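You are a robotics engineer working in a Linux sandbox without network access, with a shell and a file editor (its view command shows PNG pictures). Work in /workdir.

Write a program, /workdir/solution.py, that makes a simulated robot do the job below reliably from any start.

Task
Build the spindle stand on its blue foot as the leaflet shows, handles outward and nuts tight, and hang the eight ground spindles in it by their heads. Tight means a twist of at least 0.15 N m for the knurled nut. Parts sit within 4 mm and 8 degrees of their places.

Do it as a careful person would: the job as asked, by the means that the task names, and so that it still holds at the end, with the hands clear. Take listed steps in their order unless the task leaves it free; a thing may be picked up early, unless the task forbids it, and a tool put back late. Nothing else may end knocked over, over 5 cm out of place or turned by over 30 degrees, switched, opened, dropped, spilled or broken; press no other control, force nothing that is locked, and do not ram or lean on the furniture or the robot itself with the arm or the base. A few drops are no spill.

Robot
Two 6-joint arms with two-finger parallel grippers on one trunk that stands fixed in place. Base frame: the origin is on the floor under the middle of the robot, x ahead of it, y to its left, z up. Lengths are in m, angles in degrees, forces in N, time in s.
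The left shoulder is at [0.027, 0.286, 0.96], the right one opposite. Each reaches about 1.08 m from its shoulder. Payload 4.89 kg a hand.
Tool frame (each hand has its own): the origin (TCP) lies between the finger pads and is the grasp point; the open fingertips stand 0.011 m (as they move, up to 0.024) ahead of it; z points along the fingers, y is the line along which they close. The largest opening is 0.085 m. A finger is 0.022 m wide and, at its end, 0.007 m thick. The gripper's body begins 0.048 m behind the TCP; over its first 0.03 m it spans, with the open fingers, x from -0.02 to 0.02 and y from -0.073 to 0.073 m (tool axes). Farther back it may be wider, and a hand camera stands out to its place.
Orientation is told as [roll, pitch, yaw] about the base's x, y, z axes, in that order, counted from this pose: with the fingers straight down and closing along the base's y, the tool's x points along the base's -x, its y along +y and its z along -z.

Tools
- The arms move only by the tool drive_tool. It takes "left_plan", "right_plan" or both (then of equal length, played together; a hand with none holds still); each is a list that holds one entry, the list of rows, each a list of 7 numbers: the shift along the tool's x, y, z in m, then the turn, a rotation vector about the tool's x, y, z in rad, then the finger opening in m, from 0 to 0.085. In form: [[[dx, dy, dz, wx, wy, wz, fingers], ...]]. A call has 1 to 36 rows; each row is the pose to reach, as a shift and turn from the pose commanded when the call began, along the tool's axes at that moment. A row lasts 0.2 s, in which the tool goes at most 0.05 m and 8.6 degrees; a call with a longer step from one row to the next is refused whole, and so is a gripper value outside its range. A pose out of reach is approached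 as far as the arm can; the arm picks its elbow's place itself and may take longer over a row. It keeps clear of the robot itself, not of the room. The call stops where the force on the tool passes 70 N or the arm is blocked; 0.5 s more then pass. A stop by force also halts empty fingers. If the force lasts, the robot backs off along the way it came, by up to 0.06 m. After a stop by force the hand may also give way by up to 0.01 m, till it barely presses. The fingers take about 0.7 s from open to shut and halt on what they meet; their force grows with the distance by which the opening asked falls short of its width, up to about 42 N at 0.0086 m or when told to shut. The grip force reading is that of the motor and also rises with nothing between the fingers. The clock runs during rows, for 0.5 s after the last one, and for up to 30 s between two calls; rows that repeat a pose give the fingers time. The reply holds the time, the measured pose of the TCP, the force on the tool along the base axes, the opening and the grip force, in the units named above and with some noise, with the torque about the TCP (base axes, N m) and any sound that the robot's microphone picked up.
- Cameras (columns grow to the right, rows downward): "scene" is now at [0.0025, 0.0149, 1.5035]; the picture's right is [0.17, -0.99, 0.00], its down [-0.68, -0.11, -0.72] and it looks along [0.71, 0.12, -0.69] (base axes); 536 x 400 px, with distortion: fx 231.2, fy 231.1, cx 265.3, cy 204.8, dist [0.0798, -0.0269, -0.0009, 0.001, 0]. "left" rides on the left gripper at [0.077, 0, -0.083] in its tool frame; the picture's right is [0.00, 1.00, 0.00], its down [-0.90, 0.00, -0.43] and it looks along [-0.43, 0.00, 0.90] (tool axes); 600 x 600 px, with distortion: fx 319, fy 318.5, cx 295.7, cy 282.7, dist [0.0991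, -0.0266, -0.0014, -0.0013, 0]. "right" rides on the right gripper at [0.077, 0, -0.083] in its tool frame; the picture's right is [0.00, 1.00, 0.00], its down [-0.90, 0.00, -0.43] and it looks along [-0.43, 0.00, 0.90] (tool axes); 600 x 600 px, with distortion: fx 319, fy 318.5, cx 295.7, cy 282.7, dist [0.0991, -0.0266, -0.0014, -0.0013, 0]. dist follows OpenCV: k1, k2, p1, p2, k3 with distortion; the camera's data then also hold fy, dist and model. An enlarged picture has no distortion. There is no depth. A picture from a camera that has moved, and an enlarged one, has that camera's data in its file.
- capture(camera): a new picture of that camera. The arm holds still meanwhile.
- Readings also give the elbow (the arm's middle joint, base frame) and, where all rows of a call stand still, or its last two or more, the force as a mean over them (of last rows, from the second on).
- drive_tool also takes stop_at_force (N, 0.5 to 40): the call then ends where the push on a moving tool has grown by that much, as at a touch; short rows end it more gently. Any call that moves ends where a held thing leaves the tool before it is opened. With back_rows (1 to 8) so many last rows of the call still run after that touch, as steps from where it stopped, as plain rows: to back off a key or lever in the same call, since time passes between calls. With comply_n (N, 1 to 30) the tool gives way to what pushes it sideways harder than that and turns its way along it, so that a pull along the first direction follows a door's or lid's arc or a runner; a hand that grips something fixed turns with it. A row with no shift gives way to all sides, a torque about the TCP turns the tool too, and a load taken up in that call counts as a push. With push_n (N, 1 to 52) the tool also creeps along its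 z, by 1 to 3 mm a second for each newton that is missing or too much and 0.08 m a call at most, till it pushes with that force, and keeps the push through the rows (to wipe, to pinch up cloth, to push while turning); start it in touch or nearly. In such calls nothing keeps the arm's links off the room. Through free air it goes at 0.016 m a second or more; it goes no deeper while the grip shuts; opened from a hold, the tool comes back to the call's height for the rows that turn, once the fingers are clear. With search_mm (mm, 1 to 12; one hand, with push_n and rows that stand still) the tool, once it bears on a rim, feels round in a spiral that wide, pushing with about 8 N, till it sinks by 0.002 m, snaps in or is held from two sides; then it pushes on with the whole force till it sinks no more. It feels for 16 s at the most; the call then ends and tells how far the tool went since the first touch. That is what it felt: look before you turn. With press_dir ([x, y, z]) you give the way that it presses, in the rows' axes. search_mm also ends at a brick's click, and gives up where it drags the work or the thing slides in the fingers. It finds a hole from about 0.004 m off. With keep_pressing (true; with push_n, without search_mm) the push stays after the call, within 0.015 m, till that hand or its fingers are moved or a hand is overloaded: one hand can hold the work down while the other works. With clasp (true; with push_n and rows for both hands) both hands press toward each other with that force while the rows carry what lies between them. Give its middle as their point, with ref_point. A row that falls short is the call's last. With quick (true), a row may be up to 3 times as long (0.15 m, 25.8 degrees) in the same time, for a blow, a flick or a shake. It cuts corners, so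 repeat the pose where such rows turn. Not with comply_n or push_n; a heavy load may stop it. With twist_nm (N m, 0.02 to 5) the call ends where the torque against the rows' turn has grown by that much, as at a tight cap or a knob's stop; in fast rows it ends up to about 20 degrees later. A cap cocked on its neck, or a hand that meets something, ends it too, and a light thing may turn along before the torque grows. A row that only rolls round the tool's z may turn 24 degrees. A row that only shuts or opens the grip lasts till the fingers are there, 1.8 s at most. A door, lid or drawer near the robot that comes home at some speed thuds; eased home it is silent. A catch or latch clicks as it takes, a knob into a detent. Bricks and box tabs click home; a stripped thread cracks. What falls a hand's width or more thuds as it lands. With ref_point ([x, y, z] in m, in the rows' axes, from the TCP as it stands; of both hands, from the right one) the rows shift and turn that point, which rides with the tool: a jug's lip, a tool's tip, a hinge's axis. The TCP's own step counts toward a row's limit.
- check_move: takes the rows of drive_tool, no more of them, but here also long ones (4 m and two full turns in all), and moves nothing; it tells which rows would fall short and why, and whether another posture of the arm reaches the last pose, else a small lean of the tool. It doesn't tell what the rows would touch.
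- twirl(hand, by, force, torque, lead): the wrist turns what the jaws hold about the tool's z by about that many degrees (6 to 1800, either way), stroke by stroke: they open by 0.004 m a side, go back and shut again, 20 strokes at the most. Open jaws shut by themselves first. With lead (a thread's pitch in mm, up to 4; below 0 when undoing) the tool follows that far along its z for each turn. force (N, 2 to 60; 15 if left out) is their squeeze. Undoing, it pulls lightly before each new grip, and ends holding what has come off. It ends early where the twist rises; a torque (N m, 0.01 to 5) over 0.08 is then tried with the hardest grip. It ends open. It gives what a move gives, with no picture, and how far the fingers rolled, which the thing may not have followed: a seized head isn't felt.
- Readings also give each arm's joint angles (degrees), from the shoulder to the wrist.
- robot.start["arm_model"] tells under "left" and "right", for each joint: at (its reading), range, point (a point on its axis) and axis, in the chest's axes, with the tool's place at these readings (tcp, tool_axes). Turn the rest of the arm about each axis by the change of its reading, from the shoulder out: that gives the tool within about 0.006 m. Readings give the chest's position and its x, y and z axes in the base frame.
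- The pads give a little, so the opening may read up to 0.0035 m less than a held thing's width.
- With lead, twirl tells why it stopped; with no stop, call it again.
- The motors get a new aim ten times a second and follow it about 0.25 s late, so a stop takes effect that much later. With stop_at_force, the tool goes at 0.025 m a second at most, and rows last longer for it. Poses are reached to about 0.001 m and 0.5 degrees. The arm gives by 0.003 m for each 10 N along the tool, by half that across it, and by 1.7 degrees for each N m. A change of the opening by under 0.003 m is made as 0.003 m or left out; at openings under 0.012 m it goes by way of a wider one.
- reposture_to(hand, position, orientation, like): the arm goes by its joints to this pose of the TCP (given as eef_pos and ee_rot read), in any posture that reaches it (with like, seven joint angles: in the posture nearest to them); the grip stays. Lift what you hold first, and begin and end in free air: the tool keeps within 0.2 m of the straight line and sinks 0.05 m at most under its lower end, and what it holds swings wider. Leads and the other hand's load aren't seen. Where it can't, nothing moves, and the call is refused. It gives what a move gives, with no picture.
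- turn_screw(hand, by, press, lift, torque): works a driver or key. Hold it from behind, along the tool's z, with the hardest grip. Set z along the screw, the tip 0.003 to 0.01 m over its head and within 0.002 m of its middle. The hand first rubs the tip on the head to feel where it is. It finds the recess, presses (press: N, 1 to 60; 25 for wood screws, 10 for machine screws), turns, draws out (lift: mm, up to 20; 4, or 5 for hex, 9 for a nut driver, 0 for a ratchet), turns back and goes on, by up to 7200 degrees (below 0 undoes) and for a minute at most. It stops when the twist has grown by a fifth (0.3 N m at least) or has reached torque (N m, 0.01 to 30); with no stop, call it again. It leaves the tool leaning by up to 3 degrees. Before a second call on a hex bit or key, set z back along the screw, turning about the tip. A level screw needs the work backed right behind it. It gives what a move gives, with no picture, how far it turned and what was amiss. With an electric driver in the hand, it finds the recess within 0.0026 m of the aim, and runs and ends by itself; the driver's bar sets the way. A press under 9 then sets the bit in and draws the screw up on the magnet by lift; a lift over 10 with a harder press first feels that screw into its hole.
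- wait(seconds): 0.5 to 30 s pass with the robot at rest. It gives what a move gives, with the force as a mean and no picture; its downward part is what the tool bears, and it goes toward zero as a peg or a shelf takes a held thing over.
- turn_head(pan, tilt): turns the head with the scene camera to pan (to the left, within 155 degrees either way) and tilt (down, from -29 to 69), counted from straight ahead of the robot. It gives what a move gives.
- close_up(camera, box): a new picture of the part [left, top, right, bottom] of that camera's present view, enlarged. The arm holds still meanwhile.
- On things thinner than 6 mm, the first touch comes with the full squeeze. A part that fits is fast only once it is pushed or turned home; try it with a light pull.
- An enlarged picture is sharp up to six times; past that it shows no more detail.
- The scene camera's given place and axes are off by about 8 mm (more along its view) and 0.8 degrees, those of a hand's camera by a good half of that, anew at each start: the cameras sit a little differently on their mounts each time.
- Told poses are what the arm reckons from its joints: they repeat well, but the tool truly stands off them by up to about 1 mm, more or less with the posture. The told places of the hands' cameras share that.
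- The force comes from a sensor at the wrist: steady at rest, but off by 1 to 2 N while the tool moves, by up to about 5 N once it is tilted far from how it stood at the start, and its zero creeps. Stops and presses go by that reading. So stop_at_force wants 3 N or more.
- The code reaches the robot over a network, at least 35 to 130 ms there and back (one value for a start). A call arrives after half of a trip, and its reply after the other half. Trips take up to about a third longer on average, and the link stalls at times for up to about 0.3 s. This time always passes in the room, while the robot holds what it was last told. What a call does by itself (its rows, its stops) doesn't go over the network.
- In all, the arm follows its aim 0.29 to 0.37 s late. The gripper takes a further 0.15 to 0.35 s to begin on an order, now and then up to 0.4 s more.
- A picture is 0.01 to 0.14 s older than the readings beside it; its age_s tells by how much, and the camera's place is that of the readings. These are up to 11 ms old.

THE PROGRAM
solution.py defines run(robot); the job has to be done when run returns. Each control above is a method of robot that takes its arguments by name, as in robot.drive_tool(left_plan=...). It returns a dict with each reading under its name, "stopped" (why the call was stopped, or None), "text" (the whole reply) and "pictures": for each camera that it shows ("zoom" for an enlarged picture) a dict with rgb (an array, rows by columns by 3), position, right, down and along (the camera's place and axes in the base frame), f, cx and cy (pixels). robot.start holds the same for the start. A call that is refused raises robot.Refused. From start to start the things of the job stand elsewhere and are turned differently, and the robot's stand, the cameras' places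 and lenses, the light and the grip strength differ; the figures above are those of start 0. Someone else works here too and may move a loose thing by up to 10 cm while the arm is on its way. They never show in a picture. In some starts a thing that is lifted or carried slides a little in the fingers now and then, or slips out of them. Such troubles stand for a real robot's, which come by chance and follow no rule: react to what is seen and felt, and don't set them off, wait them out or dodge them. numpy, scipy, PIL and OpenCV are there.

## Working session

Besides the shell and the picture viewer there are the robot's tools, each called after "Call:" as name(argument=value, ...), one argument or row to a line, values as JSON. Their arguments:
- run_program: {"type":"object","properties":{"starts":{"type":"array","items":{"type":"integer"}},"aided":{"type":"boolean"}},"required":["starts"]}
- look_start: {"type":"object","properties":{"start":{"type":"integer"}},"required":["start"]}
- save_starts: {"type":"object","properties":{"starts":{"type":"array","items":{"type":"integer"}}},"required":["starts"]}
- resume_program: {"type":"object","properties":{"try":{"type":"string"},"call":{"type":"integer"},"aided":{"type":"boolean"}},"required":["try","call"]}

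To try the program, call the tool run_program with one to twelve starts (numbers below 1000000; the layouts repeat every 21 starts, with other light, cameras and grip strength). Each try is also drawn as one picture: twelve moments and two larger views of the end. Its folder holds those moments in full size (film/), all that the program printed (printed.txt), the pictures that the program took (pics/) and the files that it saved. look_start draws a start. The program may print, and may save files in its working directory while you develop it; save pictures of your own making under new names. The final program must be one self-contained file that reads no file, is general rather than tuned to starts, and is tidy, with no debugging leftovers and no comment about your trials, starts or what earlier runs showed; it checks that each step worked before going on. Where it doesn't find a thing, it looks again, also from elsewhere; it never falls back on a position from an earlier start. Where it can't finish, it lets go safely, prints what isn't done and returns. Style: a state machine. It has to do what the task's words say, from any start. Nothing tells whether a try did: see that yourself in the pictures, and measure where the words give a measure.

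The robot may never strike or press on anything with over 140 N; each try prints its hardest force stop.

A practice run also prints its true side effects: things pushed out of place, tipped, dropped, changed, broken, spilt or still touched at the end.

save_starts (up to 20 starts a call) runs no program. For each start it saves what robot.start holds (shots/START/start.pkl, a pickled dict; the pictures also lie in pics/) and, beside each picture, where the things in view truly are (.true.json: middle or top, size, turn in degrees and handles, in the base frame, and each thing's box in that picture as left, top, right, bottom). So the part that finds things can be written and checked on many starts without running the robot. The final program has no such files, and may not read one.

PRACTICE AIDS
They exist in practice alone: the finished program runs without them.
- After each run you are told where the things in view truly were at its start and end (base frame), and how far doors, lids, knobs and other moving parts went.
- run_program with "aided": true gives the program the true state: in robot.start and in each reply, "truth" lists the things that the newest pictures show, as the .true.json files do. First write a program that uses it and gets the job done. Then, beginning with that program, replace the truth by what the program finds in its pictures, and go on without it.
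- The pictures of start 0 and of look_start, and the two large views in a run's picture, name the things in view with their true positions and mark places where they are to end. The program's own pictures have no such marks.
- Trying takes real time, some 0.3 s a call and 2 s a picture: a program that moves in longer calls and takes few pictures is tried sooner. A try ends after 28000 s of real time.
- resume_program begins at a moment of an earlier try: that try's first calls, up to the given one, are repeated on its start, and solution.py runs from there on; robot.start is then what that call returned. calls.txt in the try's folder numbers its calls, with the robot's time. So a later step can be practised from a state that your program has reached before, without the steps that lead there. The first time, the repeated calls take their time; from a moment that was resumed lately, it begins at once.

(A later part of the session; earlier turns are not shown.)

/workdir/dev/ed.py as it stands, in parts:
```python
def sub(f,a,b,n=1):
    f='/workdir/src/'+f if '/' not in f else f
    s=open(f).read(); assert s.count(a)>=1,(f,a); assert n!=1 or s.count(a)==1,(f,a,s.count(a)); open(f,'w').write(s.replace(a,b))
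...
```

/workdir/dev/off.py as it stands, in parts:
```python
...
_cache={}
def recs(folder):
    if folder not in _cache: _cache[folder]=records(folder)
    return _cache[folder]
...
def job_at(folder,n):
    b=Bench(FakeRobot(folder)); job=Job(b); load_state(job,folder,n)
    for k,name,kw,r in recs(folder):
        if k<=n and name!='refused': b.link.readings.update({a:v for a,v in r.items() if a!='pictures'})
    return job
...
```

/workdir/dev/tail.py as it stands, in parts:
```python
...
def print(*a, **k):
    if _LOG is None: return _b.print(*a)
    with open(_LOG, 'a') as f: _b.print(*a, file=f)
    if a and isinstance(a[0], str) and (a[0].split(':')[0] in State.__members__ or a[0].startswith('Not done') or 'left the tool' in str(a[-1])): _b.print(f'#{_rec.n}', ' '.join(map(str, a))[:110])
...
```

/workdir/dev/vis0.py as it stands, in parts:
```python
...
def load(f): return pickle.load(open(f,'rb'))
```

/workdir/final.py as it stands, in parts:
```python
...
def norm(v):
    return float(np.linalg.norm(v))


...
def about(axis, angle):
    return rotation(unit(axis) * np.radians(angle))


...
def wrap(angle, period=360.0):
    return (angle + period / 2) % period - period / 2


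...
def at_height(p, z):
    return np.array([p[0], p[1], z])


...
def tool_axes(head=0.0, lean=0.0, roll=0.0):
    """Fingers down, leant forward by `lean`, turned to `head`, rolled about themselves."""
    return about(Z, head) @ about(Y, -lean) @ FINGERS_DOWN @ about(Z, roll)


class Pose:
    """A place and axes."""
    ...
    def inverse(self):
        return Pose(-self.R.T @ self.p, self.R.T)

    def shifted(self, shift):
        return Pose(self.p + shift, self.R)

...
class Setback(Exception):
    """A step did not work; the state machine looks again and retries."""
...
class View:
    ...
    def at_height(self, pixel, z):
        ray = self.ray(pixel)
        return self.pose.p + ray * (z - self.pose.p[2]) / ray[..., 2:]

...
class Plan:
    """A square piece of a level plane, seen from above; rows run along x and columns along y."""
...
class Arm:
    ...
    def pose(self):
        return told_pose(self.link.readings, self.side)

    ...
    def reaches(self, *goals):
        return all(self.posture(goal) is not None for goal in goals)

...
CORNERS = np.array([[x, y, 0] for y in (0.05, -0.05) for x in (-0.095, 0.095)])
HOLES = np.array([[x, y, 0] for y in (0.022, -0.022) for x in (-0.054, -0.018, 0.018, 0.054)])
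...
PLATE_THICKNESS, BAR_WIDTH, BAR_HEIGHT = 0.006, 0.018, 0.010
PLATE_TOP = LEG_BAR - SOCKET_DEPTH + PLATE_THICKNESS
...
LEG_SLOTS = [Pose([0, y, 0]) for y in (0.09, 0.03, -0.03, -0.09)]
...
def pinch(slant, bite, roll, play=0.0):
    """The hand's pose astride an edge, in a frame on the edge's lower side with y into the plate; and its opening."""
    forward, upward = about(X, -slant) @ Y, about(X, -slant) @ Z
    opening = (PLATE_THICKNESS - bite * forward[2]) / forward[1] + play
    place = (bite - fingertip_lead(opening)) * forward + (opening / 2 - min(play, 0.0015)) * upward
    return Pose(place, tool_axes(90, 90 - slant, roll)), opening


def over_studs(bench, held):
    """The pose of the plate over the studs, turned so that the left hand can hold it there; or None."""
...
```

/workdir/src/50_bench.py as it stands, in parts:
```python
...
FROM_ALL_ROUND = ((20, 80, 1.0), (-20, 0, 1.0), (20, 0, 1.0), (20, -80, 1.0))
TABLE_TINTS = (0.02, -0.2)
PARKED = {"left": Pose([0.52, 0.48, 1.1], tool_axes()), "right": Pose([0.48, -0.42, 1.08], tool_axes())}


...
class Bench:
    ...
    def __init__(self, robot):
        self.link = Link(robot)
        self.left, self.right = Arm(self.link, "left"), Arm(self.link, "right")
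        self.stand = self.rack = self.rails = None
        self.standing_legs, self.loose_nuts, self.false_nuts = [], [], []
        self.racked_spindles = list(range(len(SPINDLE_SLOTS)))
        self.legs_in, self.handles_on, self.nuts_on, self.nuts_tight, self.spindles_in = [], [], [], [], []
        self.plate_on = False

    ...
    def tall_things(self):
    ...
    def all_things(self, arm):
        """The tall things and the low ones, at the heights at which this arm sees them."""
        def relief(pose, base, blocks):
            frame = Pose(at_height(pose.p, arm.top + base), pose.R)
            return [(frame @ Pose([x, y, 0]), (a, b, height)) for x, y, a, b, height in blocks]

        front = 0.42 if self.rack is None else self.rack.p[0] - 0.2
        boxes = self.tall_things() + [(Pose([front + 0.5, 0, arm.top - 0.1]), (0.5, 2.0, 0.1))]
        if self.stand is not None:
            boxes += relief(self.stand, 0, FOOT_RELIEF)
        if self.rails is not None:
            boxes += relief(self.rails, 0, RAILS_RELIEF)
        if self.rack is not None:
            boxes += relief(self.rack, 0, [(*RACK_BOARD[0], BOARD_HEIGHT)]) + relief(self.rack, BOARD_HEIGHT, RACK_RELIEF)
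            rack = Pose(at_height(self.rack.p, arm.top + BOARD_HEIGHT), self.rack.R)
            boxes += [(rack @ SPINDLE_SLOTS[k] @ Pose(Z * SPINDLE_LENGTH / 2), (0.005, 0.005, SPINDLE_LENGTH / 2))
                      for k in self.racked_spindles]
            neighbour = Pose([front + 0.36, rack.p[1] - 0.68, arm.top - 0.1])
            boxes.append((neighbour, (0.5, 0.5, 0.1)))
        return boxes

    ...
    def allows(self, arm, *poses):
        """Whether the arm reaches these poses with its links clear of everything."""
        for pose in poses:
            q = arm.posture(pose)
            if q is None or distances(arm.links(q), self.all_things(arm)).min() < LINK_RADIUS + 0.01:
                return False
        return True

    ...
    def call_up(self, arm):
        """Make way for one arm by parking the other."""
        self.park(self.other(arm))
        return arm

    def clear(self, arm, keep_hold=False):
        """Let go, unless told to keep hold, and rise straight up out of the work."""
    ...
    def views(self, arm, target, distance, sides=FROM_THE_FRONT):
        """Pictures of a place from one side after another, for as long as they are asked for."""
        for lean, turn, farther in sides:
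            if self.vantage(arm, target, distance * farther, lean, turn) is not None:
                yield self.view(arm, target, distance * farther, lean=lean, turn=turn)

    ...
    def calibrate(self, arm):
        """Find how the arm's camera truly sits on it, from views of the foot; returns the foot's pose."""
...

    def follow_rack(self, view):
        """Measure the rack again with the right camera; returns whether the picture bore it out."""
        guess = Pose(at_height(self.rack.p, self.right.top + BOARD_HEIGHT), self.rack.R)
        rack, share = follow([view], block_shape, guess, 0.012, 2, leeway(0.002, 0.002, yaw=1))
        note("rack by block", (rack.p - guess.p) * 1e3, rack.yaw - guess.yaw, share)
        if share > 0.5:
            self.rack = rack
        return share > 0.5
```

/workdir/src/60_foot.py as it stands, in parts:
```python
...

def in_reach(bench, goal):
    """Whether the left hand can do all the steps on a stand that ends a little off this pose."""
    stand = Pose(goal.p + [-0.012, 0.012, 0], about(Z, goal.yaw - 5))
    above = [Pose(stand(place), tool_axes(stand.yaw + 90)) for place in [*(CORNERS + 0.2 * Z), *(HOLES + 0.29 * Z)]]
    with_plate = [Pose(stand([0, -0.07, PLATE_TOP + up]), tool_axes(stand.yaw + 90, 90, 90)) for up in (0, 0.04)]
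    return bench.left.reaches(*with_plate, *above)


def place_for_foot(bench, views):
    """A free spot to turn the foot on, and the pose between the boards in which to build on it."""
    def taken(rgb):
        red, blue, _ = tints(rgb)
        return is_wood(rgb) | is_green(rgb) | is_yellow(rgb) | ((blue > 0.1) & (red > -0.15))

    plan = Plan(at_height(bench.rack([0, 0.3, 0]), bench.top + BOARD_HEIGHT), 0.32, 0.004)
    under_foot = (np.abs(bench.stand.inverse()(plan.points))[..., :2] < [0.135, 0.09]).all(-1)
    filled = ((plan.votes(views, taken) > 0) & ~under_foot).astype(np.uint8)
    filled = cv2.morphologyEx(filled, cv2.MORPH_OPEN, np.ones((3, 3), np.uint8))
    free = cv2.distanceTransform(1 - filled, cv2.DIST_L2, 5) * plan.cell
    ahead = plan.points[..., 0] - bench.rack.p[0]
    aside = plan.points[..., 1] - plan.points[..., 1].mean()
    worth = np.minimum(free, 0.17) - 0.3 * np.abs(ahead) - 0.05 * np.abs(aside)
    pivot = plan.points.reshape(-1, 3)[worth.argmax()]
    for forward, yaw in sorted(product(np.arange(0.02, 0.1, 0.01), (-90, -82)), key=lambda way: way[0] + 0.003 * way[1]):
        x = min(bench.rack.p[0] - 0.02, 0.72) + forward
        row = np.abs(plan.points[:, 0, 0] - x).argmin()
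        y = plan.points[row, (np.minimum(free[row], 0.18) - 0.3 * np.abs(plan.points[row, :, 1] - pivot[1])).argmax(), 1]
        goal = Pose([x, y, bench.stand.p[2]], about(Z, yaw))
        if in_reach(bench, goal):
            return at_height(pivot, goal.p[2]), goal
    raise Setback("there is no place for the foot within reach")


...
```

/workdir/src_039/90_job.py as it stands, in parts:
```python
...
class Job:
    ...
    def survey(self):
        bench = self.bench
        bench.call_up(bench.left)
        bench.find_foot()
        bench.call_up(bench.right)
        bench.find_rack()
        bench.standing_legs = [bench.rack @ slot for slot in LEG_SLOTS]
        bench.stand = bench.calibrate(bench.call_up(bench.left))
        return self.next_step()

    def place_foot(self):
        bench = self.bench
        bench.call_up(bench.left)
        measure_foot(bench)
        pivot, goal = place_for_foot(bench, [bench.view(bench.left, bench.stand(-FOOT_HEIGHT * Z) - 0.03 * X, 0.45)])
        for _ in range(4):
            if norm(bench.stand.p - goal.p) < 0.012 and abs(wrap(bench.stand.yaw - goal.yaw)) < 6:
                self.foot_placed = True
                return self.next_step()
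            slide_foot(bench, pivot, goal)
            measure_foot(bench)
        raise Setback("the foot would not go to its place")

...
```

```bash
cd /workdir && cp -r src src_055 && python3 - <<'E'
exec(open('dev/ed.py').read())
sub('50_bench.py','''        self.stand = self.rack = self.rails = None
''','''        self.stand = self.rack = self.rails = None
        self.front = NEAREST_BENCH
''')
sub('50_bench.py','''TABLE_TINTS = (0.02, -0.2)
''','''TABLE_TINTS = (0.02, -0.2)
NEAREST_BENCH, RACK_TO_FRONT, EDGE_BERTH = 0.42, 0.2, 0.025
''')
sub('50_bench.py','''        front = 0.42 if self.rack is None else self.rack.p[0] - 0.2
        boxes = self.tall_things() + [(Pose([front + 0.5, 0, arm.top - 0.1]), (0.5, 2.0, 0.1))]
''','''        boxes = self.tall_things() + [(Pose([self.front + 0.5, 0, arm.top - 0.1]), (0.5, 2.0, 0.1))]
''')
sub('50_bench.py','''Pose([front + 0.36, rack.p[1] - 0.68, arm.top - 0.1])''','''Pose([rack.p[0] + 0.16, rack.p[1] - 0.68, arm.top - 0.1])''')
sub('50_bench.py','''    def follow_rack(self, view):
''','''    def find_front(self):
        """See how far the dark floor shows before the bench; the arms may use that room, less a berth."""
        plan = Plan(np.array([self.rack.p[0] - RACK_TO_FRONT + 0.15, self.stand.p[1], self.top]), 0.15, 0.003)
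        for view in self.views(self.left, plan.points[15, 50], 0.33):
            colours, seen = plan.colours(view)
            brightness, columns = colours.mean(-1), seen[:35].all(0)
            if columns.sum() > 30:
                floor = brightness[:, columns] < 0.6 * np.percentile(brightness[seen], 80)
                depth = np.percentile(floor.argmin(0), 20) * plan.cell
                note("edge", plan.points[0, 0, 0] + depth, columns.sum())
                self.front = plan.points[0, 0, 0] + np.clip(depth - EDGE_BERTH, 0, 0.055)
                return

    def follow_rack(self, view):
''')
sub('90_job.py','''        bench.standing_legs = [bench.rack @ slot for slot in LEG_SLOTS]
        bench.stand = bench.calibrate(bench.call_up(bench.left))
''','''        bench.front = bench.rack.p[0] - RACK_TO_FRONT
        bench.standing_legs = [bench.rack @ slot for slot in LEG_SLOTS]
        bench.stand = bench.calibrate(bench.call_up(bench.left))
        bench.find_front()
''')
sub('90_job.py','''            if norm(bench.stand.p - goal.p) < 0.012 and abs(wrap(bench.stand.yaw - goal.yaw)) < 6:
''','''            near = norm(bench.stand.p - goal.p) < 0.012 and abs(wrap(bench.stand.yaw - goal.yaw)) < 6
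            if near and ease_of_building(bench, bench.stand):
''')
sub('60_foot.py','''def in_reach(bench, goal):
    """Whether the left hand can do all the steps on a stand that ends a little off this pose."""
    stand = Pose(goal.p + [-0.012, 0.012, 0], about(Z, goal.yaw - 5))
    above = [Pose(stand(place), tool_axes(stand.yaw + 90)) for place in [*(CORNERS + 0.2 * Z), *(HOLES + 0.29 * Z)]]
    with_plate = [Pose(stand([0, -0.07, PLATE_TOP + up]), tool_axes(stand.yaw + 90, 90, 90)) for up in (0, 0.04)]
    return bench.left.reaches(*with_plate, *above)
''','''def ease_of_building(bench, stand):
    """In how many ways, up to three, the left hand can lower the plate on a stand; none if it cannot work above it."""
    above = [Pose(stand(place), tool_axes(stand.yaw + 90)) for place in [*(CORNERS + 0.2 * Z), *(HOLES + 0.29 * Z)]]
    ways = [[Pose(stand([aside, -0.07, PLATE_TOP + up]), tool_axes(stand.yaw + 90, 90, 90)) for up in (-0.005, 0.035)]
            for aside in (0.0, 0.03, -0.03, 0.05, -0.05)]
    return bench.left.reaches(*above) * min(sum(bench.allows(bench.left, *way) for way in ways), 3)


def ease_around(bench, goal):
    """The same, summed over a pose and the poses a little to either side of it at which the foot may end."""
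    return sum(ease_of_building(bench, Pose(goal.p + side * np.array([0.012, -0.012, 0]), about(Z, goal.yaw + 4 * side)))
               for side in (-1, 0, 1))
''')
sub('60_foot.py','''    for forward, yaw in sorted(''','''    goals = []
    for forward, yaw in sorted(''')
sub('60_foot.py','''        goal = Pose([x, y, bench.stand.p[2]], about(Z, yaw))
        if in_reach(bench, goal):
            return at_height(pivot, goal.p[2]), goal
    raise Setback("there is no place for the foot within reach")
''','''        goals.append(Pose([x, y, bench.stand.p[2]], about(Z, yaw)))
    goal = max(goals, key=lambda goal: ease_around(bench, goal))
    note("goal", goal.p, goal.yaw, ease_around(bench, goal))
    if not ease_of_building(bench, goal):
        raise Setback("there is no place for the foot within reach")
    return at_height(pivot, goal.p[2]), goal
''')
E
grep -n "in_reach\|0\.42" src/*.py
cat > /tmp/t.py <<'E'
exec(open('/workdir/dev/off.py').read())
note=lambda *a:None
done=pickle.load(open('/tmp/layouts.pkl','rb'))
for L in sorted(done):
    F,n0,n1=done[L]; old=job_at(F,n1).bench.stand
    b=job_at(F,n0).bench
    true=min((0.521,0.570,0.621),key=lambda e:abs(b.rack.p[0]-0.15-e)) if L not in (14,6) else 0.521
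    b.front=b.rack.p[0]-0.2+np.clip(true-(b.rack.p[0]-0.2)-0.025,0,0.055)
    ks=[k for k,name,kw,r in recs(F) if n0<k<n1 and name=='capture' and kw['camera']=='left']
    v=view(F,ks[1],b.left.mount); v.image*=b.left.gains
    t=time.time(); pivot,goal=place_for_foot(b,[v]); t=time.time()-t
    e=ease_around(b,goal); b.legs_in=[0,1,2,3]; b.standing_legs=[]; row=''
    for dx in np.arange(-0.03,0.031,0.005):
        b.stand=goal.shifted(dx*X)
        row+=str(sum(over_studs(b,(Pose([a,-0.064,-PLATE_THICKNESS])@pinch(0,0.018,90)[0]).inverse()) is not None for a in (0,0.03,-0.03,0.05,-0.05)))
    print(L,'front %.3f  old %.3f %.3f %.0f  new %.3f %.3f %.0f'%(b.front,*old.p[:2],old.yaw,*goal.p[:2],goal.yaw),'ease',e,row,'%.1fs'%t)
    _cache.clear()
E
python3 /tmp/t.py
```

```text
src/50_bench.py:10:NEAREST_BENCH, RACK_TO_FRONT, EDGE_BERTH = 0.42, 0.2, 0.025
src/50_bench.py:11:PARKED = {"left": Pose([0.52, 0.48, 1.1], tool_axes()), "right": Pose([0.48, -0.42, 1.08], tool_axes())}
src/50_bench.py:274:            for view in self.views(self.left, target, 0.42):
src/57_rods.py:128:                    if score > 0.42:
src/80_review.py:13:    return plate @ Pose(-PLATE_TOP * Z) if score > 0.5 and share > 0.42 else None
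0 front 0.596  old 0.742 0.123 -90  new 0.740 0.124 -90 ease 9 5555555555555 2.0s
1 front 0.545  old 0.716 0.125 -90  new 0.718 0.125 -90 ease 9 5555555555554 1.8s
2 front 0.596  old 0.744 0.160 -91  new 0.740 0.164 -90 ease 9 5555555555555 2.0s
3 front 0.545  old 0.723 0.173 -89  new 0.726 0.175 -90 ease 9 3344555555554 1.8s
4 front 0.596  old 0.745 0.190 -90  new 0.740 0.190 -90 ease 9 3445555555555 2.1s
5 front 0.596  old 0.753 0.222 -90  new 0.750 0.224 -90 ease 9 3334555555555 2.1s
6 front 0.501  old 0.702 0.184 -81  new 0.701 0.185 -90 ease 7 2222333332222 1.5s
7 front 0.596  old 0.744 0.177 -89  new 0.740 0.174 -90 ease 9 4555555555555 2.1s
8 front 0.596  old 0.749 0.234 -90  new 0.750 0.236 -90 ease 9 2333455555555 2.2s
9 front 0.545  old 0.739 0.140 -90  new 0.738 0.138 -90 ease 8 5555555543321 1.7s
10 front 0.496  old 0.658 0.139 -81  new 0.655 0.137 -82 ease 9 3334444555433 1.8s
11 front 0.596  old 0.771 0.271 -90  new 0.770 0.273 -90 ease 9 3345555555555 2.0s
12 front 0.496  old 0.692 0.141 -90  new 0.672 0.136 -90 ease 8 2333333444433 1.6s
13 front 0.596  old 0.760 0.254 -90  new 0.760 0.256 -90 ease 9 2334455555555 2.2s
14 front 0.496  old 0.752 0.239 -90  new 0.704 0.243 -82 ease 5 2222222111112 1.5s
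15 front 0.545  old 0.762 0.274 -90  new 0.768 0.271 -90 ease 9 3334555554432 2.0s
16 front 0.596  old 0.740 0.183 -90  new 0.740 0.181 -90 ease 9 4455555555555 2.3s
17 front 0.496  old 0.676 0.111 -87  new 0.673 0.113 -90 ease 9 3334445554322 1.8s
18 front 0.596  old 0.747 0.134 -90  new 0.740 0.130 -90 ease 9 5555555555555 2.1s
19 front 0.596  old 0.738 0.199 -90  new 0.740 0.190 -90 ease 9 3445555555555 2.0s
20 front 0.545  old 0.714 0.136 -90  new 0.718 0.136 -90 ease 9 4555555555554 1.7s
```

```bash
cd /workdir && ls && cmp solution.py final_055.py && echo same && diff -r src src_055 | head -200; cat dev/build.sh; cat dev/plate.py
```

```text
__pycache__
dev
final.py
final_041.py
final_047.py
final_049.py
final_054.py
final_055.py
pics
runs
shots
solution.py
src
src_024
src_025
src_028
src_030
src_035
src_039
src_055
start0
tab.py
same
diff -r src/50_bench.py src_055/50_bench.py
10d9
< NEAREST_BENCH, RACK_TO_FRONT, EDGE_BERTH = 0.42, 0.2, 0.025
36d34
<         self.front = NEAREST_BENCH
71c69,70
<         boxes = self.tall_things() + [(Pose([self.front + 0.5, 0, arm.top - 0.1]), (0.5, 2.0, 0.1))]
---
>         front = 0.42 if self.rack is None else self.rack.p[0] - 0.2
>         boxes = self.tall_things() + [(Pose([front + 0.5, 0, arm.top - 0.1]), (0.5, 2.0, 0.1))]
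81c80
<             neighbour = Pose([rack.p[0] + 0.16, rack.p[1] - 0.68, arm.top - 0.1])
---
>             neighbour = Pose([front + 0.36, rack.p[1] - 0.68, arm.top - 0.1])
327,339d325
< 
<     def find_front(self):
<         """See how far the dark floor shows before the bench; the arms may use that room, less a berth."""
<         plan = Plan(np.array([self.rack.p[0] - RACK_TO_FRONT + 0.15, self.stand.p[1], self.top]), 0.15, 0.003)
<         for view in self.views(self.left, plan.points[15, 50], 0.33):
<             colours, seen = plan.colours(view)
<             brightness, columns = colours.mean(-1), seen[:35].all(0)
<             if columns.sum() > 30:
<                 floor = brightness[:, columns] < 0.6 * np.percentile(brightness[seen], 80)
<                 depth = np.percentile(floor.argmin(0), 20) * plan.cell
<                 note("edge", plan.points[0, 0, 0] + depth, columns.sum())
<                 self.front = plan.points[0, 0, 0] + np.clip(depth - EDGE_BERTH, 0, 0.055)
<                 return
diff -r src/60_foot.py src_055/60_foot.py
6,7c6,8
< def ease_of_building(bench, stand):
<     """In how many ways, up to three, the left hand can lower the plate on a stand; none if it cannot work above it."""
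---
> def in_reach(bench, goal):
>     """Whether the left hand can do all the steps on a stand that ends a little off this pose."""
>     stand = Pose(goal.p + [-0.012, 0.012, 0], about(Z, goal.yaw - 5))
9,17c10,11
<     ways = [[Pose(stand([aside, -0.07, PLATE_TOP + up]), tool_axes(stand.yaw + 90, 90, 90)) for up in (-0.005, 0.035)]
<             for aside in (0.0, 0.03, -0.03, 0.05, -0.05)]
<     return bench.left.reaches(*above) * min(sum(bench.allows(bench.left, *way) for way in ways), 3)
< 
< 
< def ease_around(bench, goal):
<     """The same, summed over a pose and the poses a little to either side of it at which the foot may end."""
<     return sum(ease_of_building(bench, Pose(goal.p + side * np.array([0.012, -0.012, 0]), about(Z, goal.yaw + 4 * side)))
<                for side in (-1, 0, 1))
---
>     with_plate = [Pose(stand([0, -0.07, PLATE_TOP + up]), tool_axes(stand.yaw + 90, 90, 90)) for up in (0, 0.04)]
>     return bench.left.reaches(*with_plate, *above)
35d28
<     goals = []
40,45c33,36
<         goals.append(Pose([x, y, bench.stand.p[2]], about(Z, yaw)))
<     goal = max(goals, key=lambda goal: ease_around(bench, goal))
<     note("goal", goal.p, goal.yaw, ease_around(bench, goal))
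<     if not ease_of_building(bench, goal):
<         raise Setback("there is no place for the foot within reach")
<     return at_height(pivot, goal.p[2]), goal
---
>         goal = Pose([x, y, bench.stand.p[2]], about(Z, yaw))
>         if in_reach(bench, goal):
>             return at_height(pivot, goal.p[2]), goal
>     raise Setback("there is no place for the foot within reach")
diff -r src/90_job.py src_055/90_job.py
104d103
<         bench.front = bench.rack.p[0] - RACK_TO_FRONT
107d105
<         bench.find_front()
116,117c114
<             near = norm(bench.stand.p - goal.p) < 0.012 and abs(wrap(bench.stand.yaw - goal.yaw)) < 6
<             if near and ease_of_building(bench, bench.stand):
---
>             if norm(bench.stand.p - goal.p) < 0.012 and abs(wrap(bench.stand.yaw - goal.yaw)) < 6:
#!/bin/bash
cd /workdir; cat src/*.py dev/tail.py "$@" > solution.py; python3 -m py_compile solution.py
def run(robot):
    job = Job(begin(robot))
    while job.state is not State.END and not job.bench.handles_on:
        checkpoint(job)
        try:
            job.state = getattr(job, job.state.name.lower())()
        except Exception as setback:
            note(setback if isinstance(setback, Setback) else __import__("traceback").format_exc())
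            print(f"{job.state.name}: {setback}")
            job.state = job.after_setback()
```

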